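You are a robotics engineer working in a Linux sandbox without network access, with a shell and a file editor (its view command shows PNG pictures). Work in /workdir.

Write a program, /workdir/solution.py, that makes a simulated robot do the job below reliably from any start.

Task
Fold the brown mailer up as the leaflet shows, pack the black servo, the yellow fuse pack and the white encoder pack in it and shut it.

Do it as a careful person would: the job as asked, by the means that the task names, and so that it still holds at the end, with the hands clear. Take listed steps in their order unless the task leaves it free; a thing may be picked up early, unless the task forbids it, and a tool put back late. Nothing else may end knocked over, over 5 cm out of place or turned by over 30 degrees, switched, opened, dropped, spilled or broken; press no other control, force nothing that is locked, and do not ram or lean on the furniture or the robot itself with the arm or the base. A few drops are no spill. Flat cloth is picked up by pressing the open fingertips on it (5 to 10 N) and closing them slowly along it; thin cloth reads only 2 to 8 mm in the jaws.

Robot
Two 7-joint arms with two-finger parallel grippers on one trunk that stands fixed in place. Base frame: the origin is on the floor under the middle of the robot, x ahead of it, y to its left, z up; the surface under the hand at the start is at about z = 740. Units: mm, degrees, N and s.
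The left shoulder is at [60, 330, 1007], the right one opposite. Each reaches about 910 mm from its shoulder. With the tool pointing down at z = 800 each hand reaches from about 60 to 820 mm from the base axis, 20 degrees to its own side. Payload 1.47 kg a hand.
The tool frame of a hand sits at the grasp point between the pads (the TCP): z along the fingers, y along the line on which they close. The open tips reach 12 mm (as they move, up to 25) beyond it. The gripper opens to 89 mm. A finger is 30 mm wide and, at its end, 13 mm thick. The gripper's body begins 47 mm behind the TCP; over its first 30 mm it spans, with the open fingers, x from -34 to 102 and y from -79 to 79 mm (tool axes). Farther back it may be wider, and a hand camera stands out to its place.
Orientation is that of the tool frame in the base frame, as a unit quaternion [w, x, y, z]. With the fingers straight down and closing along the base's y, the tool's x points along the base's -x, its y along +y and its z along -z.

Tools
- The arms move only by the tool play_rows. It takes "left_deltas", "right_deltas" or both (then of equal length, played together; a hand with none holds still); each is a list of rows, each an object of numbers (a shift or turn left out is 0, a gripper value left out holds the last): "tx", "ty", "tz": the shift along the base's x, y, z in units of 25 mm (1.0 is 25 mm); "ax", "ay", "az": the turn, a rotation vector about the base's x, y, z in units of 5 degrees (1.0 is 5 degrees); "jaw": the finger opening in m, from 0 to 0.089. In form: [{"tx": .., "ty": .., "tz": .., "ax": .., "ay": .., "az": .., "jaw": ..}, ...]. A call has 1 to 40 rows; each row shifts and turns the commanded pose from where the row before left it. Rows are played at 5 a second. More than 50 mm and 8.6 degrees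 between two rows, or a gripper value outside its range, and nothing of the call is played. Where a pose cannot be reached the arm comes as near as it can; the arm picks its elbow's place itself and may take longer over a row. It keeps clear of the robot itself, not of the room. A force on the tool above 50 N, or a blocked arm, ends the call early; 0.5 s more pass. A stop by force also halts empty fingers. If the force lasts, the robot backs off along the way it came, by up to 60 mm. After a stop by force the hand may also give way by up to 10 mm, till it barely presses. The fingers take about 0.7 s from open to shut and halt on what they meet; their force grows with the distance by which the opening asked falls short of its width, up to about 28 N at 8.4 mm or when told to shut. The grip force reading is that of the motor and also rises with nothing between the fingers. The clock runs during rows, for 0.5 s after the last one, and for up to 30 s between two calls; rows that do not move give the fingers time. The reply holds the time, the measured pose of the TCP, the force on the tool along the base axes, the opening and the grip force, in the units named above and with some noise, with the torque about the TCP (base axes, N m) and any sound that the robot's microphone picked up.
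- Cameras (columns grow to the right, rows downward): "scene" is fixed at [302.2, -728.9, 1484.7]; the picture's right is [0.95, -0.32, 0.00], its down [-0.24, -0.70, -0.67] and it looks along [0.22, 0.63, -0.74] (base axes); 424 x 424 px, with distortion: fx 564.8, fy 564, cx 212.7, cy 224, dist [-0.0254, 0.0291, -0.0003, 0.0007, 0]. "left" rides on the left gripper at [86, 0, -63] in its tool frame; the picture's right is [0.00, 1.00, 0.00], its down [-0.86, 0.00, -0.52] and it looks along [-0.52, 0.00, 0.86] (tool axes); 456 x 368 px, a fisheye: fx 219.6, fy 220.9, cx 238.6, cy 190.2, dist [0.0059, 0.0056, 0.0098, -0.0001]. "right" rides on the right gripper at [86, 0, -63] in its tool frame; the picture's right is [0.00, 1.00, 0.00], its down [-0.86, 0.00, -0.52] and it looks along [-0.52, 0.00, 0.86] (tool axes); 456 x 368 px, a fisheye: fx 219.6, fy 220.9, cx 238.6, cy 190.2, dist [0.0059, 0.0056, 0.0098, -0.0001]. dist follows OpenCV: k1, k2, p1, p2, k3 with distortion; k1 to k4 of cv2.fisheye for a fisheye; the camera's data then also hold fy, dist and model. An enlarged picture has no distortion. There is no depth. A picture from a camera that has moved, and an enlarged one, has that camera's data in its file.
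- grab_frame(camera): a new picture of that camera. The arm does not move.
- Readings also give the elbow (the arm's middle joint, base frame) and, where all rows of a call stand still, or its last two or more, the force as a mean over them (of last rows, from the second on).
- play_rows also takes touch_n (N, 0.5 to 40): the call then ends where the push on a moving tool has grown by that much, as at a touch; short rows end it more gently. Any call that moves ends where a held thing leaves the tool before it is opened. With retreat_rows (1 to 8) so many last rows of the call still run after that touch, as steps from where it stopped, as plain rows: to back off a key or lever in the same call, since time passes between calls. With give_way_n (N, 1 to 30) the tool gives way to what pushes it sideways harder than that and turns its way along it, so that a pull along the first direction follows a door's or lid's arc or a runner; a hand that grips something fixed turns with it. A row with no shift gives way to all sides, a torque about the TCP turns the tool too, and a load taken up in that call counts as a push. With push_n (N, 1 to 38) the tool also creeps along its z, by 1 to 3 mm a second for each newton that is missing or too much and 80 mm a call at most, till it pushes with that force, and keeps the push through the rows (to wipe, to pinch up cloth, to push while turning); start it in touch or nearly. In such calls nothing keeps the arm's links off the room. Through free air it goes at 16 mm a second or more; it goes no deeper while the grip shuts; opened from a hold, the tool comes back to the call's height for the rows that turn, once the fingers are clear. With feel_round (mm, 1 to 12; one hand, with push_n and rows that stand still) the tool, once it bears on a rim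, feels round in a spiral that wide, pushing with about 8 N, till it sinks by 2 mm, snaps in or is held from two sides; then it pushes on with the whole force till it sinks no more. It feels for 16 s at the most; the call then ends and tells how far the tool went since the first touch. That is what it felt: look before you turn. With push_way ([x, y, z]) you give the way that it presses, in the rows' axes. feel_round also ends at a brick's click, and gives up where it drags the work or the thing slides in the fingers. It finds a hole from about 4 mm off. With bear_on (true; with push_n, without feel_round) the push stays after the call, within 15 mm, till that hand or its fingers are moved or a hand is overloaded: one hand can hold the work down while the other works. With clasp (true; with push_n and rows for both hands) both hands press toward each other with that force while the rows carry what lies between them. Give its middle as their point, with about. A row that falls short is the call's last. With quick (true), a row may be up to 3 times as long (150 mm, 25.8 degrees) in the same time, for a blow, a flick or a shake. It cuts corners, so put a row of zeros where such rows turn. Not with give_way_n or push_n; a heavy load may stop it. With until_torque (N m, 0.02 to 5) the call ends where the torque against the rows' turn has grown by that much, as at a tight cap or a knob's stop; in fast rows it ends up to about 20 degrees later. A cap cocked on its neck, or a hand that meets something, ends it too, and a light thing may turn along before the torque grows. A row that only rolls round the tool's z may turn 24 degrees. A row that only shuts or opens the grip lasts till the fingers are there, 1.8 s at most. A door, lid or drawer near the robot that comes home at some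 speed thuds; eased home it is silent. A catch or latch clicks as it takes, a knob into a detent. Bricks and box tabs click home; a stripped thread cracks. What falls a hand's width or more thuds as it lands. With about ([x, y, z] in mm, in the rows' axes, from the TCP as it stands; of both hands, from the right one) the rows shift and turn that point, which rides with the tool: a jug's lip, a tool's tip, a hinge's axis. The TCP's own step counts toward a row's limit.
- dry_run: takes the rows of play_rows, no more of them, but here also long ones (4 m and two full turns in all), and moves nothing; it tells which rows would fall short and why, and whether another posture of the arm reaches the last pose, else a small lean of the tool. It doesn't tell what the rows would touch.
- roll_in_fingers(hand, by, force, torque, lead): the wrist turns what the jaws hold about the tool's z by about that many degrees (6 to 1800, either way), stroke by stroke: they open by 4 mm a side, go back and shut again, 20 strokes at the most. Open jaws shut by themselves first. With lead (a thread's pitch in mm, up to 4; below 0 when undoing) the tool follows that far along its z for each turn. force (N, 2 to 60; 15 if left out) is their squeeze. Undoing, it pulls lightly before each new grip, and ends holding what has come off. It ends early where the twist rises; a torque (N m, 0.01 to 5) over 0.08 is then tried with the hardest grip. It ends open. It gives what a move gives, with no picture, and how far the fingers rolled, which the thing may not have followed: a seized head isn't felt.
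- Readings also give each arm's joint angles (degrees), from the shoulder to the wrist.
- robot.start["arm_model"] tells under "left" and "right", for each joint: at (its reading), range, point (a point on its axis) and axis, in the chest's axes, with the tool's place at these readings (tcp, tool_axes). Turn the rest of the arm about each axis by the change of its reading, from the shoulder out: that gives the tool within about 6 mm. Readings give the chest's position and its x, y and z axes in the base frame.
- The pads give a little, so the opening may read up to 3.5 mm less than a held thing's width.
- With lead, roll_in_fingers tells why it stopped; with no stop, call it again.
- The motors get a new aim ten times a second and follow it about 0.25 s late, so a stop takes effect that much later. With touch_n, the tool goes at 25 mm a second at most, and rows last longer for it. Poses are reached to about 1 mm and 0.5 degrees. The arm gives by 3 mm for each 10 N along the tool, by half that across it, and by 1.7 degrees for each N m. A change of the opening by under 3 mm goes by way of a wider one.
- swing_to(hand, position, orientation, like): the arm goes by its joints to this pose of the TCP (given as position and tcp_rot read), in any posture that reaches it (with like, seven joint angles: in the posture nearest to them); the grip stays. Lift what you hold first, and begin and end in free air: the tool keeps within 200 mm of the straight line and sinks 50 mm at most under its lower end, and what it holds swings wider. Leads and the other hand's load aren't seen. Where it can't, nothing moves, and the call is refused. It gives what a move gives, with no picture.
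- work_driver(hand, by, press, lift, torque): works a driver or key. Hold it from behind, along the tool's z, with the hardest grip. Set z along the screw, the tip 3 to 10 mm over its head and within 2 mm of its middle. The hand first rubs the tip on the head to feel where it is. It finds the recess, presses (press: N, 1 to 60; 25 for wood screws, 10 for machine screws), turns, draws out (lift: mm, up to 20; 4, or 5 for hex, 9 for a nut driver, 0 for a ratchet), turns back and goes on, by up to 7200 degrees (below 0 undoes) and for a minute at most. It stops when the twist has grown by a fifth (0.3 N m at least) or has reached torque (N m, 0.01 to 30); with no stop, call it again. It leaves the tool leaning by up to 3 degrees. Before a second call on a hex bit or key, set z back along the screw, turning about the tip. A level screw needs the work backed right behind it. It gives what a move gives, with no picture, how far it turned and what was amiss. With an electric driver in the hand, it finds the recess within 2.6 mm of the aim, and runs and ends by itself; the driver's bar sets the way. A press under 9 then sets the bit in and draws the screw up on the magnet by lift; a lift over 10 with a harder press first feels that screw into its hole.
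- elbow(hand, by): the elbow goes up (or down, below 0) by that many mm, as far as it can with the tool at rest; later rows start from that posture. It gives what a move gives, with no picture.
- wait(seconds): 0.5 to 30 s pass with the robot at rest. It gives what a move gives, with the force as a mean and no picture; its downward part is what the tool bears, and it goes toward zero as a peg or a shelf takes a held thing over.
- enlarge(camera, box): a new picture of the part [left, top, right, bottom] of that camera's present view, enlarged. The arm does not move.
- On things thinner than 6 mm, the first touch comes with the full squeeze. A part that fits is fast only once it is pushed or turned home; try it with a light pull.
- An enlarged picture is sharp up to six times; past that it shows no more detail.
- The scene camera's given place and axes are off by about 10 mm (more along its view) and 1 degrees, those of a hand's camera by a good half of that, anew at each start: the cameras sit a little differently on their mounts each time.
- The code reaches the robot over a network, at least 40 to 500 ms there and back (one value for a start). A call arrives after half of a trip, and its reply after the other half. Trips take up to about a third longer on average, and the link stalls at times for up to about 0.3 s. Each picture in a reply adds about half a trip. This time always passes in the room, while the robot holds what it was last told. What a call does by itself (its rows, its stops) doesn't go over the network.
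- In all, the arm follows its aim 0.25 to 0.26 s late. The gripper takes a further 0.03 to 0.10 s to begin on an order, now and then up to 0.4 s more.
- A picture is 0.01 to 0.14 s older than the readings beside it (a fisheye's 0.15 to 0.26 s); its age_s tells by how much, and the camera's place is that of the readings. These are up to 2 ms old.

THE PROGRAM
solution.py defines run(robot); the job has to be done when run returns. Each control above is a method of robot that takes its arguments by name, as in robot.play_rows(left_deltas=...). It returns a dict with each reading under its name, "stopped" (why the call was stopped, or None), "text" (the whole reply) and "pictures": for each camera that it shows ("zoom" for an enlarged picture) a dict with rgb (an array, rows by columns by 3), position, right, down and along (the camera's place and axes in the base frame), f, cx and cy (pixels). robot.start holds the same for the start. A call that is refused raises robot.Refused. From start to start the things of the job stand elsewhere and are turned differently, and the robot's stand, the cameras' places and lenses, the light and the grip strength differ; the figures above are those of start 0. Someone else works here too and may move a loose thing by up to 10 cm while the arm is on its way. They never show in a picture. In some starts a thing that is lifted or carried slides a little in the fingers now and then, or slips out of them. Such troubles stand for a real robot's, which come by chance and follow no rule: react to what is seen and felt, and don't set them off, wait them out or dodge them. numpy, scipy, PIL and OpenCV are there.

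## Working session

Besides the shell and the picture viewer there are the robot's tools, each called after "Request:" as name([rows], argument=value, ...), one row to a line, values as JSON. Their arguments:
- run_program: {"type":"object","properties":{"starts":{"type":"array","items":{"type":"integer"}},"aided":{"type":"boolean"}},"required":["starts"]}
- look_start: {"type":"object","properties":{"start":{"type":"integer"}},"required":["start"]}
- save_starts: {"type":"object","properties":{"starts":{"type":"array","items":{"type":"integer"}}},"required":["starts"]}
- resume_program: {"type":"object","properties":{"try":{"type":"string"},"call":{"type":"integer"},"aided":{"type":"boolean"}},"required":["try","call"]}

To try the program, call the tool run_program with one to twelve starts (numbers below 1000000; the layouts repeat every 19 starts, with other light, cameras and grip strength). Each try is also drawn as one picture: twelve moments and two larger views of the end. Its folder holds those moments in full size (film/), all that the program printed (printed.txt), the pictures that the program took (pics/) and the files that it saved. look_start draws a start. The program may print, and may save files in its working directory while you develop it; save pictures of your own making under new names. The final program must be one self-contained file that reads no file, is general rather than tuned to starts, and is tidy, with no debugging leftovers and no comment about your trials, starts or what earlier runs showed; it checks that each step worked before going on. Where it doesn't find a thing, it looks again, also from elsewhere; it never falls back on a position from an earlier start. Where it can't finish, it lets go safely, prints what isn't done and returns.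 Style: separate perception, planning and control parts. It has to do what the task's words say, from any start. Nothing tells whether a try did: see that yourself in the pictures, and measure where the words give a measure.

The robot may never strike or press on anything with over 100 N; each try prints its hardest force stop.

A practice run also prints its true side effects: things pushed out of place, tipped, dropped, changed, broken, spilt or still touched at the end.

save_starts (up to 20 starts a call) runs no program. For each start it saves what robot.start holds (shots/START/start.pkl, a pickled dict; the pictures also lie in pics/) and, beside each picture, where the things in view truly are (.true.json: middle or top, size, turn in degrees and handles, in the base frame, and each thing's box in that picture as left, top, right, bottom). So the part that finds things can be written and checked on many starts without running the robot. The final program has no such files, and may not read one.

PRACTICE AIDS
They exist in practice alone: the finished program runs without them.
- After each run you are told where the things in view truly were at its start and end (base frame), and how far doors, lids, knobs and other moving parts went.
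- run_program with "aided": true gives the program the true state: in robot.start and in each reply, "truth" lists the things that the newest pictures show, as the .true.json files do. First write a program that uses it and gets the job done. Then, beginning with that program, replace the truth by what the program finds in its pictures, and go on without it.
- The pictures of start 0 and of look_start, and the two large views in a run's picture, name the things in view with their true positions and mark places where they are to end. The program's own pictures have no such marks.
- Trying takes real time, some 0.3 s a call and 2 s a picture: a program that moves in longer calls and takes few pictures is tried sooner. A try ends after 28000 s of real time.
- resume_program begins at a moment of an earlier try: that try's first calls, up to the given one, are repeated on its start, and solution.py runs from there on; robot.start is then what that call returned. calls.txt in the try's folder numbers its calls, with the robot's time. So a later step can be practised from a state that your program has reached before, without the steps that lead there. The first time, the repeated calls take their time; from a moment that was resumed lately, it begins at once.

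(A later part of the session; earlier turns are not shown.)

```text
truly, parts that move: brown mailer right inner wall turns from 90 (shut) to 0 (open) degrees: 0 at the start, -0.4 to 109.1 on the way, 96.1 at the end; brown mailer right wall top turns from 90 (shut) to 0 (open) degrees: 0 at the start, 0 to 98 on the way, 83.2 at the end; brown mailer left inner wall turns from 90 (shut) to 0 (open) degrees: 0 at the start, 0 to 109 on the way, 96 at the end; brown mailer left front ear turns from 90 (shut) to 0 (open) degrees: -0 at the start, -25.7 to 166.2 on the way, 89.5 at the end; brown mailer right outer wall turns from 90 (shut) to 0 (open) degrees: -0 at the start, -0.1 to 90.4 on the way, 89.6 at the end; brown mailer left wall top turns from 90 (shut) to 0 (open) degrees: 0 at the start, -0.2 to 98.2 on the way, 83.3 at the end; brown mailer right back ear turns from 90 (shut) to 0 (open) degrees: 0 at the start, 0 to 160.6 on the way, 89.5 at the end; brown mailer left outer wall turns from 90 (shut) to 0 (open) degrees: -0 at the start, -0 to 90.6 on the way, 89.6 at the end
Setback while trying to pack the yellow fuse pack: the yellow fuse pack isn't in the fingers
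The mailer is folded, packed and shut.

start 103: the program ran to its end; ended at 879 s after 398 calls; force stops 0; side effects: none; picture: runs/064_start103/film.png
truly, at the start (base frame, mm): brown mailer middle [518.0, -137.0, 741.0], turned -65.0 degrees; black servo middle [680.0, 66.0, 751.0], turned 44.0 degrees; brown mailer inside top [522.0, -135.0, 743.0], turned -65.0 degrees; yellow fuse pack middle [745.0, 184.0, 748.0], turned 179.0 degrees; white encoder pack middle [541.0, -477.0, 749.0], turned 97.0 degrees; brown mailer right front ear middle [486.0, -273.0, 741.0], turned to -0.0 degrees (shut 90.0, open 0.0); brown mailer left inner wall middle [438.0, 35.0, 741.0], turned to 0.0 degrees (shut 90.0, open 0.0); brown mailer front wall middle [439.0, -174.0, 741.0], turned to -0.0 degrees (shut 90.0, open 0.0); brown mailer right outer wall middle [569.0, -245.0, 741.0], turned to -0.0 degrees (shut 90.0, open 0.0); brown mailer left wall top middle [453.0, 4.0, 741.0], turned to 0.0 degrees (shut 90.0, open 0.0); brown mailer right wall top middle [584.0, -277.0, 741.0], turned to 0.0 degrees (shut 90.0, open 0.0); brown mailer right inner wall middle [598.0, -308.0, 741.0], turned to 0.0 degrees (shut 90.0, open 0.0); brown mailer left outer wall middle [468.0, -28.0, 741.0], turned to -0.0 degrees (shut 90.0, open 0.0); brown mailer left back ear middle [550.0, 0.0, 741.0], turned to 0.0 degrees (shut 90.0, open 0.0); brown mailer left front ear middle [393.0, -74.0, 741.0], turned to -0.0 degrees (shut 90.0, open 0.0); brown mailer left lid wing middle [634.0, 28.0, 741.0], turned to -0.0 degrees (shut 90.0, open 0.0)
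truly, at the end (base frame, mm): brown mailer middle [475.0, -25.0, 741.0], turned -92.0 degrees; brown mailer left wall top middle [478.0, 60.0, 805.0], turned to 85.4 degrees (shut 90.0, open 0.0); brown mailer right wall top middle [472.0, -110.0, 805.0], turned to 84.9 degrees (shut 90.0, open 0.0); brown mailer left front ear middle [444.0, 61.0, 774.0], turned to 89.5 degrees (shut 90.0, open 0.0); brown mailer right front ear middle [437.0, -109.0, 774.0], turned to 89.5 degrees (shut 90.0, open 0.0); brown mailer left lid wing middle [480.0, 51.0, 781.0], turned to 92.8 degrees (shut 90.0, open 0.0); brown mailer right lid wing middle [474.0, -102.0, 781.0], turned to 89.7 degrees (shut 90.0, open 0.0); brown mailer left outer wall middle [479.0, 63.0, 773.0], turned to 89.6 degrees (shut 90.0, open 0.0); brown mailer right outer wall middle [472.0, -114.0, 773.0], turned to 89.6 degrees (shut 90.0, open 0.0); brown mailer left inner wall middle [478.0, 56.0, 774.0], turned to 93.9 degrees (shut 90.0, open 0.0); brown mailer right inner wall middle [472.0, -107.0, 774.0], turned to 94.5 degrees (shut 90.0, open 0.0); brown mailer lid middle [477.0, -25.0, 804.0], turned to 90.7 degrees (shut 90.0, open 0.0); brown mailer tuck flap middle [422.0, -23.0, 776.0], turned to 88.2 degrees (shut 90.0, open 0.0); brown mailer front wall middle [415.0, -23.0, 772.0], turned to 83.7 degrees (shut 90.0, open 0.0); brown mailer back wall middle [532.0, -27.0, 773.0], turned to 89.4 degrees (shut 90.0, open 0.0)
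truly, parts that move: brown mailer right front ear turns from 90 (shut) to 0 (open) degrees: -0 at the start, -24.3 to 165.5 on the way, 89.5 at the end; brown mailer left inner wall turns from 90 (shut) to 0 (open) degrees: 0 at the start, -0.4 to 108.8 on the way, 93.9 at the end; brown mailer front wall turns from 90 (shut) to 0 (open) degrees: -0 at the start, -0 to 145.2 on the way, 83.7 at the end; brown mailer right outer wall turns from 90 (shut) to 0 (open) degrees: -0 at the start, -0 to 90.4 on the way, 89.6 at the end; brown mailer left wall top turns from 90 (shut) to 0 (open) degrees: 0 at the start, -0.3 to 98.5 on the way, 85.4 at the end; brown mailer right wall top turns from 90 (shut) to 0 (open) degrees: 0 at the start, 0 to 98.5 on the way, 84.9 at the end; brown mailer right inner wall turns from 90 (shut) to 0 (open) degrees: 0 at the start, 0 to 109.6 on the way, 94.5 at the end; brown mailer left outer wall turns from 90 (shut) to 0 (open) degrees: -0 at the start, -0 to 90.5 on the way, 89.6 at the end
The mailer is folded, packed and shut.

start 104: the program ran to its end; ended at 760 s after 382 calls; force stops 0; side effects: none; picture: runs/064_start104/film.png
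truly, at the start (base frame, mm): brown mailer middle [539.0, -54.0, 741.0], turned -90.0 degrees; black servo middle [510.0, 264.0, 750.0], turned 41.0 degrees; brown mailer inside top [543.0, -54.0, 743.0], turned -90.0 degrees; yellow fuse pack middle [620.0, 228.0, 748.0], turned 67.0 degrees; white encoder pack middle [613.0, -462.0, 749.0], turned -114.0 degrees; brown mailer right front ear middle [453.0, -164.0, 741.0], turned to -0.0 degrees (shut 90.0, open 0.0); brown mailer right outer wall middle [539.0, -174.0, 741.0], turned to -0.0 degrees (shut 90.0, open 0.0); brown mailer right wall top middle [539.0, -209.0, 741.0], turned to 0.0 degrees (shut 90.0, open 0.0); brown mailer right inner wall middle [540.0, -243.0, 741.0], turned to 0.0 degrees (shut 90.0, open 0.0); brown mailer front wall middle [451.0, -54.0, 741.0], turned to 0.0 degrees (shut 90.0, open 0.0); brown mailer right back ear middle [626.0, -163.0, 741.0], turned to 0.0 degrees (shut 90.0, open 0.0); brown mailer back wall middle [627.0, -53.0, 741.0], turned to -0.0 degrees (shut 90.0, open 0.0); brown mailer left front ear middle [452.0, 56.0, 741.0], turned to -0.0 degrees (shut 90.0, open 0.0); brown mailer right lid wing middle [714.0, -153.0, 741.0], turned to 0.0 degrees (shut 90.0, open 0.0); brown mailer left outer wall middle [538.0, 66.0, 741.0], turned to -0.0 degrees (shut 90.0, open 0.0); brown mailer left wall top middle [538.0, 101.0, 741.0], turned to 0.0 degrees (shut 90.0, open 0.0)
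truly, at the end (base frame, mm): brown mailer middle [479.0, -37.0, 741.0], turned -93.0 degrees; brown mailer left wall top middle [484.0, 48.0, 805.0], turned to 84.2 degrees (shut 90.0, open 0.0); brown mailer right wall top middle [474.0, -122.0, 805.0], turned to 85.4 degrees (shut 90.0, open 0.0); brown mailer right front ear middle [440.0, -120.0, 774.0], turned to 89.5 degrees (shut 90.0, open 0.0); brown mailer left front ear middle [450.0, 50.0, 774.0], turned to 89.5 degrees (shut 90.0, open 0.0); brown mailer left lid wing middle [488.0, 38.0, 782.0], turned to 94.3 degrees (shut 90.0, open 0.0); brown mailer right lid wing middle [479.0, -113.0, 782.0], turned to 93.2 degrees (shut 90.0, open 0.0); brown mailer left outer wall middle [485.0, 51.0, 773.0], turned to 89.5 degrees (shut 90.0, open 0.0); brown mailer right outer wall middle [474.0, -125.0, 773.0], turned to 89.5 degrees (shut 90.0, open 0.0); brown mailer left inner wall middle [484.0, 44.0, 774.0], turned to 95.2 degrees (shut 90.0, open 0.0); brown mailer right inner wall middle [474.0, -118.0, 774.0], turned to 93.9 degrees (shut 90.0, open 0.0); brown mailer lid middle [484.0, -37.0, 805.0], turned to 92.3 degrees (shut 90.0, open 0.0); brown mailer tuck flap middle [427.0, -34.0, 777.0], turned to 86.3 degrees (shut 90.0, open 0.0); brown mailer front wall middle [420.0, -33.0, 773.0], turned to 85.1 degrees (shut 90.0, open 0.0); brown mailer back wall middle [537.0, -41.0, 773.0], turned to 87.2 degrees (shut 90.0, open 0.0)
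truly, parts that move: brown mailer right front ear turns from 90 (shut) to 0 (open) degrees: -0 at the start, -24.3 to 163.9 on the way, 89.5 at the end; brown mailer right outer wall turns from 90 (shut) to 0 (open) degrees: -0 at the start, -0 to 90.5 on the way, 89.5 at the end; brown mailer right wall top turns from 90 (shut) to 0 (open) degrees: 0 at the start, 0 to 97.9 on the way, 85.4 at the end; brown mailer right inner wall turns from 90 (shut) to 0 (open) degrees: 0 at the start, -0.1 to 109.7 on the way, 93.9 at the end; brown mailer front wall turns from 90 (shut) to 0 (open) degrees: 0 at the start, 0 to 145.3 on the way, 85.1 at the end; brown mailer right back ear turns from 90 (shut) to 0 (open) degrees: 0 at the start, 0 to 160.6 on the way, 89.5 at the end; brown mailer back wall turns from 90 (shut) to 0 (open) degrees: -0 at the start, -0 to 87.5 on the way, 87.2 at the end; brown mailer left front ear turns from 90 (shut) to 0 (open) degrees: -0 at the start, -24.3 to 167.3 on the way, 89.5 at the end
The mailer is folded, packed and shut.

start 105: the program ran to its end; ended at 948 s after 486 calls; force stops 0; side effects: none; picture: runs/064_start105/film.png
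truly, at the start (base frame, mm): brown mailer middle [439.0, -20.0, 741.0], turned -123.0 degrees; black servo middle [621.0, 246.0, 750.0], turned -92.0 degrees; brown mailer inside top [442.0, -22.0, 743.0], turned -123.0 degrees; yellow fuse pack middle [558.0, 401.0, 748.0], turned -103.0 degrees; white encoder pack middle [457.0, -241.0, 749.0], turned -17.0 degrees; brown mailer right back ear middle [451.0, -159.0, 741.0], turned to 0.0 degrees (shut 90.0, open 0.0); brown mailer right outer wall middle [373.0, -120.0, 741.0], turned to -0.0 degrees (shut 90.0, open 0.0); brown mailer right wall top middle [354.0, -150.0, 741.0], turned to 0.0 degrees (shut 90.0, open 0.0); brown mailer right inner wall middle [336.0, -178.0, 741.0], turned to 0.0 degrees (shut 90.0, open 0.0); brown mailer right lid wing middle [531.0, -199.0, 741.0], turned to 0.0 degrees (shut 90.0, open 0.0); brown mailer left front ear middle [426.0, 120.0, 741.0], turned to -0.0 degrees (shut 90.0, open 0.0); brown mailer back wall middle [513.0, -68.0, 741.0], turned to -0.0 degrees (shut 90.0, open 0.0); brown mailer left inner wall middle [542.0, 139.0, 741.0], turned to 0.0 degrees (shut 90.0, open 0.0); brown mailer left wall top middle [523.0, 110.0, 741.0], turned to 0.0 degrees (shut 90.0, open 0.0); brown mailer right front ear middle [306.0, -65.0, 741.0], turned to -0.0 degrees (shut 90.0, open 0.0); brown mailer lid middle [585.0, -115.0, 741.0], turned to -0.0 degrees (shut 90.0, open 0.0)
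truly, at the end (base frame, mm): brown mailer middle [467.0, -22.0, 741.0], turned -90.0 degrees; brown mailer right wall top middle [467.0, -107.0, 805.0], turned to 81.1 degrees (shut 90.0, open 0.0); brown mailer left wall top middle [468.0, 64.0, 805.0], turned to 84.2 degrees (shut 90.0, open 0.0); brown mailer right front ear middle [432.0, -107.0, 774.0], turned to 89.5 degrees (shut 90.0, open 0.0); brown mailer left front ear middle [433.0, 64.0, 774.0], turned to 89.6 degrees (shut 90.0, open 0.0); brown mailer right lid wing middle [467.0, -99.0, 780.0], turned to 89.4 degrees (shut 90.0, open 0.0); brown mailer left lid wing middle [468.0, 54.0, 780.0], turned to 92.7 degrees (shut 90.0, open 0.0); brown mailer right outer wall middle [467.0, -110.0, 773.0], turned to 89.6 degrees (shut 90.0, open 0.0); brown mailer right inner wall middle [467.0, -103.0, 775.0], turned to 98.2 degrees (shut 90.0, open 0.0); brown mailer left outer wall middle [468.0, 67.0, 773.0], turned to 89.6 degrees (shut 90.0, open 0.0); brown mailer left inner wall middle [468.0, 60.0, 774.0], turned to 95.1 degrees (shut 90.0, open 0.0); brown mailer lid middle [467.0, -22.0, 804.0], turned to 89.8 degrees (shut 90.0, open 0.0); brown mailer tuck flap middle [413.0, -21.0, 775.0], turned to 89.5 degrees (shut 90.0, open 0.0); brown mailer front wall middle [407.0, -21.0, 772.0], turned to 83.6 degrees (shut 90.0, open 0.0)
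truly, parts that move: brown mailer right back ear turns from 90 (shut) to 0 (open) degrees: 0 at the start, -1.3 to 159.4 on the way, 89.5 at the end; brown mailer right outer wall turns from 90 (shut) to 0 (open) degrees: -0 at the start, -0.1 to 90.4 on the way, 89.6 at the end; brown mailer right wall top turns from 90 (shut) to 0 (open) degrees: 0 at the start, -0.1 to 98.8 on the way, 81.1 at the end; brown mailer right inner wall turns from 90 (shut) to 0 (open) degrees: 0 at the start, -0.4 to 108.2 on the way, 98.2 at the end; brown mailer right lid wing turns from 90 (shut) to 0 (open) degrees: 0 at the start, 0 to 159.8 on the way, 89.4 at the end; brown mailer left front ear turns from 90 (shut) to 0 (open) degrees: -0 at the start, -27.9 to 167.5 on the way, 89.6 at the end; brown mailer back wall turns from 90 (shut) to 0 (open) degrees: -0 at the start, -0 to 91.2 on the way, 91.2 at the end; brown mailer left inner wall turns from 90 (shut) to 0 (open) degrees: 0 at the start, -0.3 to 108.9 on the way, 95.1 at the end
Setback while trying to make room for the blank: stopped in row 2 (right hand): the held thing left the tool; the commanded pose is now the measured one
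Setback while trying to pack the black servo: stopped in row 5 (left hand): the held thing left the tool; the commanded pose is now the measured one
The mailer is folded, packed and shut.

start 106: the program ran to its end; ended at 1265 s after 621 calls; force stops 0; side effects: none; picture: runs/064_start106/film.png
truly, at the start (base frame, mm): brown mailer middle [412.0, -31.0, 741.0], turned -97.0 degrees; black servo middle [370.0, 215.0, 750.0], turned 97.0 degrees; brown mailer inside top [416.0, -32.0, 743.0], turned -97.0 degrees; yellow fuse pack middle [469.0, 246.0, 748.0], turned 25.0 degrees; white encoder pack middle [479.0, -317.0, 749.0], turned 18.0 degrees; brown mailer left inner wall middle [436.0, 156.0, 741.0], turned to 0.0 degrees (shut 90.0, open 0.0); brown mailer left wall top middle [432.0, 122.0, 741.0], turned to 0.0 degrees (shut 90.0, open 0.0); brown mailer left outer wall middle [427.0, 88.0, 741.0], turned to -0.0 degrees (shut 90.0, open 0.0); brown mailer left front ear middle [340.0, 89.0, 741.0], turned to -0.0 degrees (shut 90.0, open 0.0); brown mailer left back ear middle [512.0, 67.0, 741.0], turned to 0.0 degrees (shut 90.0, open 0.0); brown mailer right wall top middle [392.0, -185.0, 741.0], turned to 0.0 degrees (shut 90.0, open 0.0); brown mailer right inner wall middle [388.0, -219.0, 741.0], turned to 0.0 degrees (shut 90.0, open 0.0); brown mailer right outer wall middle [396.0, -150.0, 741.0], turned to -0.0 degrees (shut 90.0, open 0.0); brown mailer right back ear middle [484.0, -151.0, 741.0], turned to 0.0 degrees (shut 90.0, open 0.0); brown mailer right front ear middle [312.0, -129.0, 741.0], turned to -0.0 degrees (shut 90.0, open 0.0); brown mailer left lid wing middle [598.0, 46.0, 741.0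], turned to 0.0 degrees (shut 90.0, open 0.0)
truly, at the end (base frame, mm): brown mailer middle [467.0, -38.0, 741.0], turned -89.0 degrees; black servo middle [365.0, 249.0, 759.0], turned 113.0 degrees; brown mailer inside top [471.0, -38.0, 743.0], turned -89.0 degrees; yellow fuse pack middle [557.0, 300.0, 748.0], turned 120.0 degrees; white encoder pack middle [555.0, -342.0, 749.0], turned 60.0 degrees; brown mailer right lid wing middle [530.0, -137.0, 860.0], turned to 0.2 degrees (shut 90.0, open 0.0); brown mailer tuck flap middle [531.0, -37.0, 942.0], turned to -0.1 degrees (shut 90.0, open 0.0); brown mailer right wall top middle [469.0, -123.0, 805.0], turned to 81.1 degrees (shut 90.0, open 0.0); brown mailer lid middle [528.0, -37.0, 859.0], turned to 1.4 degrees (shut 90.0, open 0.0); brown mailer right outer wall middle [469.0, -127.0, 773.0], turned to 89.6 degrees (shut 90.0, open 0.0); brown mailer left lid wing middle [526.0, 63.0, 860.0], turned to 0.1 degrees (shut 90.0, open 0.0); brown mailer front wall middle [408.0, -39.0, 773.0], turned to 86.3 degrees (shut 90.0, open 0.0); brown mailer back wall middle [525.0, -37.0, 773.0], turned to 87.0 degrees (shut 90.0, open 0.0); brown mailer left wall top middle [465.0, 47.0, 805.0], turned to 84.6 degrees (shut 90.0, open 0.0)
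truly, parts that move: brown mailer left inner wall turns from 90 (shut) to 0 (open) degrees: 0 at the start, 0 to 108.4 on the way, 94.7 at the end; brown mailer left wall top turns from 90 (shut) to 0 (open) degrees: 0 at the start, -0.2 to 98.2 on the way, 84.6 at the end; brown mailer left outer wall turns from 90 (shut) to 0 (open) degrees: -0 at the start, -0 to 90.6 on the way, 89.5 at the end; brown mailer left front ear turns from 90 (shut) to 0 (open) degrees: -0 at the start, -27.9 to 167.1 on the way, 89.5 at the end; brown mailer left back ear turns from 90 (shut) to 0 (open) degrees: 0 at the start, -1.3 to 165.6 on the way, 89.5 at the end; brown mailer right wall top turns from 90 (shut) to 0 (open) degrees: 0 at the start, 0 to 98.6 on the way, 81.1 at the end; brown mailer right inner wall turns from 90 (shut) to 0 (open) degrees: 0 at the start, -0.2 to 108.7 on the way, 98.2 at the end; brown mailer right outer wall turns from 90 (shut) to 0 (open) degrees: -0 at the start, -0.1 to 90.4 on the way, 89.6 at the end
Setback while trying to make room for the blank: stopped in row 3 (left hand): the held thing left the tool; the commanded pose is now the measured one
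Setback while trying to make room for the blank: the black servo doesn't stay where it was seen
Setback while trying to pack the black servo: the black servo doesn't stay where it was seen
Setback while trying to pack the black servo: the black servo doesn't stay where it was seen
Setback while trying to pack the black servo: the black servo doesn't stay where it was seen
Setback while trying to pack the black servo: the black servo doesn't stay where it was seen
Stopped: couldn't pack the black servo. Not done: pack the black servo; pack the yellow fuse pack; pack the white encoder pack; fold the left lid wing in; fold the right lid wing in; bend the tuck flap; shut the lid

start 107: the program ran to its end; ended at 980 s after 410 calls; force stops 0; side effects: none; picture: runs/064_start107/film.png
truly, at the start (base frame, mm): brown mailer middle [560.0, -87.0, 741.0], turned -64.0 degrees; black servo middle [602.0, 128.0, 750.0], turned -3.0 degrees; brown mailer inside top [564.0, -86.0, 743.0], turned -64.0 degrees; yellow fuse pack middle [512.0, 193.0, 748.0], turned 55.0 degrees; white encoder pack middle [553.0, -337.0, 749.0], turned 104.0 degrees; brown mailer left inner wall middle [478.0, 83.0, 741.0], turned to 0.0 degrees (shut 90.0, open 0.0); brown mailer left wall top middle [493.0, 52.0, 741.0], turned to 0.0 degrees (shut 90.0, open 0.0); brown mailer right front ear middle [530.0, -224.0, 741.0], turned to -0.0 degrees (shut 90.0, open 0.0); brown mailer front wall middle [481.0, -125.0, 741.0], turned to 0.0 degrees (shut 90.0, open 0.0); brown mailer left outer wall middle [508.0, 21.0, 741.0], turned to -0.0 degrees (shut 90.0, open 0.0); brown mailer left front ear middle [434.0, -26.0, 741.0], turned to -0.0 degrees (shut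 90.0, open 0.0); brown mailer left back ear middle [590.0, 49.0, 741.0], turned to 0.0 degrees (shut 90.0, open 0.0); brown mailer right outer wall middle [612.0, -195.0, 741.0], turned to -0.0 degrees (shut 90.0, open 0.0); brown mailer right wall top middle [627.0, -227.0, 741.0], turned to 0.0 degrees (shut 90.0, open 0.0); brown mailer right inner wall middle [642.0, -258.0, 741.0], turned to 0.0 degrees (shut 90.0, open 0.0); brown mailer left lid wing middle [674.0, 79.0, 741.0], turned to 0.0 degrees (shut 90.0, open 0.0)
truly, at the end (base frame, mm): brown mailer middle [477.0, 1.0, 741.0], turned -93.0 degrees; brown mailer right wall top middle [473.0, -84.0, 805.0], turned to 85.1 degrees (shut 90.0, open 0.0); brown mailer left wall top middle [481.0, 87.0, 805.0], turned to 85.4 degrees (shut 90.0, open 0.0); brown mailer right front ear middle [439.0, -82.0, 774.0], turned to 89.5 degrees (shut 90.0, open 0.0); brown mailer left front ear middle [447.0, 88.0, 774.0], turned to 89.5 degrees (shut 90.0, open 0.0); brown mailer right lid wing middle [478.0, -75.0, 782.0], turned to 90.8 degrees (shut 90.0, open 0.0); brown mailer left lid wing middle [485.0, 77.0, 782.0], turned to 93.6 degrees (shut 90.0, open 0.0); brown mailer right outer wall middle [473.0, -87.0, 773.0], turned to 89.5 degrees (shut 90.0, open 0.0); brown mailer left outer wall middle [481.0, 90.0, 773.0], turned to 89.5 degrees (shut 90.0, open 0.0); brown mailer right inner wall middle [474.0, -80.0, 774.0], turned to 94.3 degrees (shut 90.0, open 0.0); brown mailer left inner wall middle [481.0, 83.0, 774.0], turned to 93.9 degrees (shut 90.0, open 0.0); brown mailer lid middle [482.0, 1.0, 805.0], turned to 91.9 degrees (shut 90.0, open 0.0); brown mailer tuck flap middle [425.0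, 4.0, 778.0], turned to 86.6 degrees (shut 90.0, open 0.0); brown mailer front wall middle [418.0, 4.0, 773.0], turned to 85.0 degrees (shut 90.0, open 0.0)
truly, parts that move: brown mailer left inner wall turns from 90 (shut) to 0 (open) degrees: 0 at the start, 0 to 108.9 on the way, 93.9 at the end; brown mailer left wall top turns from 90 (shut) to 0 (open) degrees: 0 at the start, -0.2 to 98.4 on the way, 85.4 at the end; brown mailer right front ear turns from 90 (shut) to 0 (open) degrees: -0 at the start, -21.8 to 166.1 on the way, 89.5 at the end; brown mailer front wall turns from 90 (shut) to 0 (open) degrees: 0 at the start, 0 to 144.3 on the way, 85 at the end; brown mailer left outer wall turns from 90 (shut) to 0 (open) degrees: -0 at the start, -0.1 to 90.7 on the way, 89.5 at the end; brown mailer left front ear turns from 90 (shut) to 0 (open) degrees: -0 at the start, -21.8 to 168.4 on the way, 89.5 at the end; brown mailer left back ear turns from 90 (shut) to 0 (open) degrees: 0 at the start, -1.3 to 163.8 on the way, 89.5 at the end; brown mailer right outer wall turns from 90 (shut) to 0 (open) degrees: -0 at the start, -0.1 to 90.6 on the way, 89.5 at the end
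The mailer is folded, packed and shut.

start 108: the program ran to its end; ended at 915 s after 402 calls; force stops 0; side effects: none; picture: runs/064_start108/film.png
truly, at the start (base frame, mm): brown mailer middle [391.0, 11.0, 741.0], turned -100.0 degrees; black servo middle [578.0, 263.0, 750.0], turned -94.0 degrees; brown mailer inside top [395.0, 10.0, 743.0], turned -100.0 degrees; yellow fuse pack middle [431.0, 362.0, 748.0], turned 58.0 degrees; white encoder pack middle [469.0, -354.0, 749.0], turned 88.0 degrees; brown mailer right back ear middle [457.0, -113.0, 741.0], turned to 0.0 degrees (shut 90.0, open 0.0); brown mailer right inner wall middle [357.0, -175.0, 741.0], turned to 0.0 degrees (shut 90.0, open 0.0); brown mailer right wall top middle [363.0, -141.0, 741.0], turned to 0.0 degrees (shut 90.0, open 0.0); brown mailer right outer wall middle [370.0, -107.0, 741.0], turned to -0.0 degrees (shut 90.0, open 0.0); brown mailer left inner wall middle [425.0, 197.0, 741.0], turned to 0.0 degrees (shut 90.0, open 0.0); brown mailer left wall top middle [419.0, 163.0, 741.0], turned to 0.0 degrees (shut 90.0, open 0.0); brown mailer right lid wing middle [545.0, -119.0, 741.0], turned to 0.0 degrees (shut 90.0, open 0.0); brown mailer left outer wall middle [412.0, 129.0, 741.0], turned to -0.0 degrees (shut 90.0, open 0.0); brown mailer left front ear middle [325.0, 135.0, 741.0], turned to -0.0 degrees (shut 90.0, open 0.0); brown mailer right front ear middle [286.0, -82.0, 741.0], turned to -0.0 degrees (shut 90.0, open 0.0); brown mailer back wall middle [478.0, -5.0, 741.0], turned to -0.0 degrees (shut 90.0, open 0.0)
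truly, at the end (base frame, mm): brown mailer middle [467.0, -20.0, 741.0], turned -93.0 degrees; brown mailer left wall top middle [471.0, 65.0, 805.0], turned to 82.7 degrees (shut 90.0, open 0.0); brown mailer right wall top middle [463.0, -105.0, 805.0], turned to 86.8 degrees (shut 90.0, open 0.0); brown mailer left front ear middle [437.0, 66.0, 773.0], turned to 89.5 degrees (shut 90.0, open 0.0); brown mailer right front ear middle [429.0, -104.0, 773.0], turned to 89.5 degrees (shut 90.0, open 0.0); brown mailer left lid wing middle [474.0, 55.0, 781.0], turned to 93.5 degrees (shut 90.0, open 0.0); brown mailer left outer wall middle [471.0, 68.0, 773.0], turned to 89.6 degrees (shut 90.0, open 0.0); brown mailer right lid wing middle [467.0, -97.0, 781.0], turned to 90.1 degrees (shut 90.0, open 0.0); brown mailer left inner wall middle [471.0, 61.0, 774.0], turned to 96.6 degrees (shut 90.0, open 0.0); brown mailer right outer wall middle [463.0, -109.0, 773.0], turned to 89.5 degrees (shut 90.0, open 0.0); brown mailer right inner wall middle [463.0, -102.0, 774.0], turned to 92.5 degrees (shut 90.0, open 0.0); brown mailer lid middle [471.0, -20.0, 804.0], turned to 92.0 degrees (shut 90.0, open 0.0); brown mailer tuck flap middle [414.0, -18.0, 776.0], turned to 86.9 degrees (shut 90.0, open 0.0); brown mailer front wall middle [408.0, -18.0, 773.0], turned to 85.7 degrees (shut 90.0, open 0.0); brown mailer back wall middle [524.0, -23.0, 773.0], turned to 88.0 degrees (shut 90.0, open 0.0)
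truly, parts that move: brown mailer right back ear turns from 90 (shut) to 0 (open) degrees: 0 at the start, -1.1 to 159.5 on the way, 89.5 at the end; brown mailer right inner wall turns from 90 (shut) to 0 (open) degrees: 0 at the start, 0 to 109 on the way, 92.5 at the end; brown mailer right wall top turns from 90 (shut) to 0 (open) degrees: 0 at the start, 0 to 98.7 on the way, 86.8 at the end; brown mailer right outer wall turns from 90 (shut) to 0 (open) degrees: -0 at the start, -0.1 to 90.5 on the way, 89.5 at the end; brown mailer left inner wall turns from 90 (shut) to 0 (open) degrees: 0 at the start, 0 to 108.8 on the way, 96.6 at the end; brown mailer left wall top turns from 90 (shut) to 0 (open) degrees: 0 at the start, -0.3 to 98.6 on the way, 82.7 at the end; brown mailer right lid wing turns from 90 (shut) to 0 (open) degrees: 0 at the start, 0 to 163.1 on the way, 90.1 at the end; brown mailer left outer wall turns from 90 (shut) to 0 (open) degrees: -0 at the start, -0.1 to 90.6 on the way, 89.6 at the end
Setback while trying to pack the yellow fuse pack: the yellow fuse pack isn't in the fingers
The mailer is folded, packed and shut.

start 109: the program ran to its end; ended at 890 s after 458 calls; force stops 0; side effects: none; picture: runs/064_start109/film.png
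truly, at the start (base frame, mm): brown mailer middle [421.0, -145.0, 741.0], turned -71.0 degrees; black servo middle [416.0, 158.0, 750.0], turned -179.0 degrees; brown mailer inside top [425.0, -143.0, 743.0], turned -71.0 degrees; yellow fuse pack middle [335.0, 174.0, 748.0], turned 59.0 degrees; white encoder pack middle [438.0, -420.0, 749.0], turned -81.0 degrees; brown mailer left back ear middle [468.0, -13.0, 741.0], turned to 0.0 degrees (shut 90.0, open 0.0); brown mailer left inner wall middle [361.0, 34.0, 741.0], turned to 0.0 degrees (shut 90.0, open 0.0); brown mailer left wall top middle [372.0, 2.0, 741.0], turned to 0.0 degrees (shut 90.0, open 0.0); brown mailer left lid wing middle [555.0, 6.0, 741.0], turned to 0.0 degrees (shut 90.0, open 0.0); brown mailer left outer wall middle [383.0, -31.0, 741.0], turned to -0.0 degrees (shut 90.0, open 0.0); brown mailer right wall top middle [471.0, -291.0, 741.0], turned to 0.0 degrees (shut 90.0, open 0.0); brown mailer right inner wall middle [482.0, -324.0, 741.0], turned to 0.0 degrees (shut 90.0, open 0.0); brown mailer right front ear middle [375.0, -277.0, 741.0], turned to -0.0 degrees (shut 90.0, open 0.0); brown mailer right outer wall middle [460.0, -258.0, 741.0], turned to -0.0 degrees (shut 90.0, open 0.0); brown mailer back wall middle [505.0, -116.0, 741.0], turned to -0.0 degrees (shut 90.0, open 0.0); brown mailer lid middle [587.0, -89.0, 741.0], turned to -0.0 degrees (shut 90.0, open 0.0)
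truly, at the end (base frame, mm): brown mailer middle [462.0, -21.0, 741.0], turned -92.0 degrees; brown mailer left wall top middle [466.0, 64.0, 805.0], turned to 83.7 degrees (shut 90.0, open 0.0); brown mailer right wall top middle [459.0, -106.0, 805.0], turned to 85.2 degrees (shut 90.0, open 0.0); brown mailer right front ear middle [424.0, -105.0, 774.0], turned to 89.4 degrees (shut 90.0, open 0.0); brown mailer left front ear middle [431.0, 65.0, 774.0], turned to 89.5 degrees (shut 90.0, open 0.0); brown mailer left lid wing middle [471.0, 54.0, 781.0], turned to 94.7 degrees (shut 90.0, open 0.0); brown mailer right lid wing middle [465.0, -97.0, 781.0], turned to 92.1 degrees (shut 90.0, open 0.0); brown mailer left outer wall middle [466.0, 67.0, 773.0], turned to 89.5 degrees (shut 90.0, open 0.0); brown mailer right outer wall middle [459.0, -110.0, 773.0], turned to 89.5 degrees (shut 90.0, open 0.0); brown mailer left inner wall middle [466.0, 60.0, 774.0], turned to 95.6 degrees (shut 90.0, open 0.0); brown mailer right inner wall middle [459.0, -103.0, 774.0], turned to 94.2 degrees (shut 90.0, open 0.0); brown mailer lid middle [468.0, -21.0, 804.0], turned to 94.3 degrees (shut 90.0, open 0.0); brown mailer tuck flap middle [411.0, -19.0, 776.0], turned to 84.2 degrees (shut 90.0, open 0.0); brown mailer front wall middle [403.0, -19.0, 773.0], turned to 84.1 degrees (shut 90.0, open 0.0); brown mailer back wall middle [521.0, -24.0, 773.0], turned to 85.9 degrees (shut 90.0, open 0.0)
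truly, parts that move: brown mailer left back ear turns from 90 (shut) to 0 (open) degrees: 0 at the start, -1.1 to 161.9 on the way, 89.5 at the end; brown mailer left inner wall turns from 90 (shut) to 0 (open) degrees: 0 at the start, -0.4 to 108.8 on the way, 95.6 at the end; brown mailer left wall top turns from 90 (shut) to 0 (open) degrees: 0 at the start, -0.3 to 98.5 on the way, 83.7 at the end; brown mailer left lid wing turns from 90 (shut) to 0 (open) degrees: 0 at the start, 0 to 167 on the way, 94.7 at the end; brown mailer left outer wall turns from 90 (shut) to 0 (open) degrees: -0 at the start, -0.1 to 90.5 on the way, 89.5 at the end; brown mailer right wall top turns from 90 (shut) to 0 (open) degrees: 0 at the start, 0 to 98 on the way, 85.2 at the end; brown mailer right inner wall turns from 90 (shut) to 0 (open) degrees: 0 at the start, 0 to 109.4 on the way, 94.2 at the end; brown mailer right front ear turns from 90 (shut) to 0 (open) degrees: -0 at the start, -24.6 to 165.4 on the way, 89.4 at the end
Setback while trying to pack the black servo: stopped in row 5 (left hand): the held thing left the tool; the commanded pose is now the measured one
The mailer is folded, packed and shut.

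start 110: the program ran to its end; ended at 818 s after 418 calls; force stops 0; side effects: none; picture: runs/064_start110/film.png
truly, at the start (base frame, mm): brown mailer middle [501.0, -184.0, 741.0], turned -61.0 degrees; black servo middle [593.0, 147.0, 750.0], turned -179.0 degrees; brown mailer inside top [504.0, -182.0, 743.0], turned -61.0 degrees; yellow fuse pack middle [769.0, 83.0, 748.0], turned 81.0 degrees; white encoder pack middle [490.0, -406.0, 749.0], turned -22.0 degrees; brown mailer front wall middle [424.0, -226.0, 741.0], turned to 0.0 degrees (shut 90.0, open 0.0); brown mailer left front ear middle [372.0, -130.0, 741.0], turned to -0.0 degrees (shut 90.0, open 0.0); brown mailer right front ear middle [478.0, -322.0, 741.0], turned to -0.0 degrees (shut 90.0, open 0.0); brown mailer left inner wall middle [409.0, -18.0, 741.0], turned to 0.0 degrees (shut 90.0, open 0.0); brown mailer left wall top middle [426.0, -48.0, 741.0], turned to 0.0 degrees (shut 90.0, open 0.0); brown mailer left outer wall middle [442.0, -79.0, 741.0], turned to -0.0 degrees (shut 90.0, open 0.0); brown mailer right outer wall middle [559.0, -289.0, 741.0], turned to -0.0 degrees (shut 90.0, open 0.0); brown mailer left back ear middle [523.0, -45.0, 741.0], turned to 0.0 degrees (shut 90.0, open 0.0); brown mailer right wall top middle [576.0, -319.0, 741.0], turned to 0.0 degrees (shut 90.0, open 0.0); brown mailer back wall middle [578.0, -141.0, 741.0], turned to -0.0 degrees (shut 90.0, open 0.0); brown mailer right inner wall middle [593.0, -349.0, 741.0], turned to 0.0 degrees (shut 90.0, open 0.0)
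truly, at the end (base frame, mm): brown mailer middle [492.0, -47.0, 741.0], turned -90.0 degrees; brown mailer left wall top middle [491.0, 39.0, 805.0], turned to 85.6 degrees (shut 90.0, open 0.0); brown mailer right wall top middle [492.0, -132.0, 805.0], turned to 86.6 degrees (shut 90.0, open 0.0); brown mailer right front ear middle [458.0, -132.0, 774.0], turned to 89.5 degrees (shut 90.0, open 0.0); brown mailer left front ear middle [457.0, 38.0, 774.0], turned to 89.6 degrees (shut 90.0, open 0.0); brown mailer right lid wing middle [492.0, -123.0, 781.0], turned to 91.9 degrees (shut 90.0, open 0.0); brown mailer left lid wing middle [492.0, 29.0, 781.0], turned to 94.3 degrees (shut 90.0, open 0.0); brown mailer left outer wall middle [491.0, 42.0, 773.0], turned to 89.6 degrees (shut 90.0, open 0.0); brown mailer right outer wall middle [492.0, -135.0, 773.0], turned to 89.6 degrees (shut 90.0, open 0.0); brown mailer left inner wall middle [491.0, 35.0, 774.0], turned to 93.7 degrees (shut 90.0, open 0.0); brown mailer right inner wall middle [492.0, -128.0, 774.0], turned to 92.7 degrees (shut 90.0, open 0.0); brown mailer lid middle [492.0, -47.0, 804.0], turned to 89.4 degrees (shut 90.0, open 0.0); brown mailer tuck flap middle [438.0, -47.0, 775.0], turned to 89.8 degrees (shut 90.0, open 0.0); brown mailer front wall middle [432.0, -47.0, 773.0], turned to 84.1 degrees (shut 90.0, open 0.0); brown mailer back wall middle [548.0, -46.0, 773.0], turned to 91.2 degrees (shut 90.0, open 0.0)
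truly, parts that move: brown mailer front wall turns from 90 (shut) to 0 (open) degrees: 0 at the start, 0 to 145.5 on the way, 84.1 at the end; brown mailer left front ear turns from 90 (shut) to 0 (open) degrees: -0 at the start, -25 to 165.7 on the way, 89.6 at the end; brown mailer right front ear turns from 90 (shut) to 0 (open) degrees: -0 at the start, -25 to 161 on the way, 89.5 at the end; brown mailer left inner wall turns from 90 (shut) to 0 (open) degrees: 0 at the start, -0.3 to 108.2 on the way, 93.7 at the end; brown mailer left wall top turns from 90 (shut) to 0 (open) degrees: 0 at the start, -0.3 to 98.5 on the way, 85.6 at the end; brown mailer left outer wall turns from 90 (shut) to 0 (open) degrees: -0 at the start, -0 to 90.6 on the way, 89.6 at the end; brown mailer right outer wall turns from 90 (shut) to 0 (open) degrees: -0 at the start, -0 to 90.4 on the way, 89.6 at the end; brown mailer left back ear turns from 90 (shut) to 0 (open) degrees: 0 at the start, -1.3 to 166.6 on the way, 89.5 at the end
The mailer is folded, packed and shut.

start 111: the program ran to its end; ended at 946 s after 446 calls; force stops 0; side effects: none; picture: runs/064_start111/film.png
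truly, at the start (base frame, mm): brown mailer middle [470.0, -2.0, 741.0], turned -73.0 degrees; black servo middle [423.0, 255.0, 750.0], turned -151.0 degrees; brown mailer inside top [474.0, -1.0, 743.0], turned -73.0 degrees; yellow fuse pack middle [505.0, 242.0, 748.0], turned 174.0 degrees; white encoder pack middle [513.0, -372.0, 749.0], turned 179.0 degrees; brown mailer right front ear middle [420.0, -133.0, 741.0], turned to -0.0 degrees (shut 90.0, open 0.0); brown mailer right wall top middle [516.0, -150.0, 741.0], turned to 0.0 degrees (shut 90.0, open 0.0); brown mailer right outer wall middle [506.0, -116.0, 741.0], turned to -0.0 degrees (shut 90.0, open 0.0); brown mailer right inner wall middle [527.0, -182.0, 741.0], turned to 0.0 degrees (shut 90.0, open 0.0); brown mailer left inner wall middle [413.0, 179.0, 741.0], turned to 0.0 degrees (shut 90.0, open 0.0); brown mailer left wall top middle [424.0, 146.0, 741.0], turned to 0.0 degrees (shut 90.0, open 0.0); brown mailer left outer wall middle [434.0, 113.0, 741.0], turned to -0.0 degrees (shut 90.0, open 0.0); brown mailer front wall middle [386.0, -28.0, 741.0], turned to 0.0 degrees (shut 90.0, open 0.0); brown mailer left back ear middle [520.0, 129.0, 741.0], turned to 0.0 degrees (shut 90.0, open 0.0); brown mailer right back ear middle [586.0, -81.0, 741.0], turned to 0.0 degrees (shut 90.0, open 0.0); brown mailer left front ear middle [354.0, 77.0, 741.0], turned to -0.0 degrees (shut 90.0, open 0.0)
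truly, at the end (base frame, mm): brown mailer middle [468.0, -19.0, 741.0], turned -90.0 degrees; brown mailer right wall top middle [468.0, -104.0, 805.0], turned to 86.0 degrees (shut 90.0, open 0.0); brown mailer left wall top middle [468.0, 67.0, 805.0], turned to 83.6 degrees (shut 90.0, open 0.0); brown mailer right front ear middle [434.0, -104.0, 774.0], turned to 89.5 degrees (shut 90.0, open 0.0); brown mailer left front ear middle [434.0, 66.0, 774.0], turned to 89.8 degrees (shut 90.0, open 0.0); brown mailer right lid wing middle [468.0, -95.0, 781.0], turned to 92.6 degrees (shut 90.0, open 0.0); brown mailer left lid wing middle [468.0, 57.0, 781.0], turned to 94.0 degrees (shut 90.0, open 0.0); brown mailer right outer wall middle [468.0, -107.0, 773.0], turned to 89.6 degrees (shut 90.0, open 0.0); brown mailer left outer wall middle [468.0, 70.0, 773.0], turned to 89.6 degrees (shut 90.0, open 0.0); brown mailer right inner wall middle [468.0, -100.0, 774.0], turned to 93.4 degrees (shut 90.0, open 0.0); brown mailer left inner wall middle [468.0, 63.0, 774.0], turned to 95.7 degrees (shut 90.0, open 0.0); brown mailer lid middle [468.0, -19.0, 804.0], turned to 89.2 degrees (shut 90.0, open 0.0); brown mailer tuck flap middle [414.0, -19.0, 776.0], turned to 90.1 degrees (shut 90.0, open 0.0); brown mailer front wall middle [409.0, -19.0, 773.0], turned to 85.3 degrees (shut 90.0, open 0.0); brown mailer back wall middle [524.0, -18.0, 773.0], turned to 91.2 degrees (shut 90.0, open 0.0)
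truly, parts that move: brown mailer right front ear turns from 90 (shut) to 0 (open) degrees: -0 at the start, -27.9 to 162.1 on the way, 89.5 at the end; brown mailer right wall top turns from 90 (shut) to 0 (open) degrees: 0 at the start, 0 to 98.1 on the way, 86 at the end; brown mailer right outer wall turns from 90 (shut) to 0 (open) degrees: -0 at the start, -0 to 90.5 on the way, 89.6 at the end; brown mailer right inner wall turns from 90 (shut) to 0 (open) degrees: 0 at the start, -0.3 to 109.1 on the way, 93.4 at the end; brown mailer left inner wall turns from 90 (shut) to 0 (open) degrees: 0 at the start, 0 to 108.7 on the way, 95.7 at the end; brown mailer left wall top turns from 90 (shut) to 0 (open) degrees: 0 at the start, -0.3 to 97.4 on the way, 83.6 at the end; brown mailer left outer wall turns from 90 (shut) to 0 (open) degrees: -0 at the start, -0.1 to 90.5 on the way, 89.6 at the end; brown mailer front wall turns from 90 (shut) to 0 (open) degrees: 0 at the start, 0 to 147.1 on the way, 85.3 at the end
The mailer is folded, packed and shut.
```

```bash
cd /workdir; ls; ls runs | tail -20; wc -l solution.py src/*.py; cat runs/064_start106/printed.txt
```

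```text
old
pics
runs
shots
solution.py
src
start0
tmp
tools
062_start42
062_start43
062_start46
063_start47
063_start48
063_start49
063_start50
063_start51
064_start100
064_start101
064_start102
064_start103
064_start104
064_start105
064_start106
064_start107
064_start108
064_start109
064_start110
064_start111
  2055 solution.py
   310 src/10_geometry.py
   532 src/20_perception.py
   390 src/30_planning.py
   173 src/40_control.py
   650 src/50_job.py
  4110 total
Setback while trying to make room for the blank: stopped in row 3 (left hand): the held thing left the tool; the commanded pose is now the measured one
Setback while trying to make room for the blank: the black servo doesn't stay where it was seen
Setback while trying to pack the black servo: the black servo doesn't stay where it was seen
Setback while trying to pack the black servo: the black servo doesn't stay where it was seen
Setback while trying to pack the black servo: the black servo doesn't stay where it was seen
Setback while trying to pack the black servo: the black servo doesn't stay where it was seen
Stopped: couldn't pack the black servo. Not done: pack the black servo; pack the yellow fuse pack; pack the white encoder pack; fold the left lid wing in; fold the right lid wing in; bend the tuck flap; shut the lid
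```

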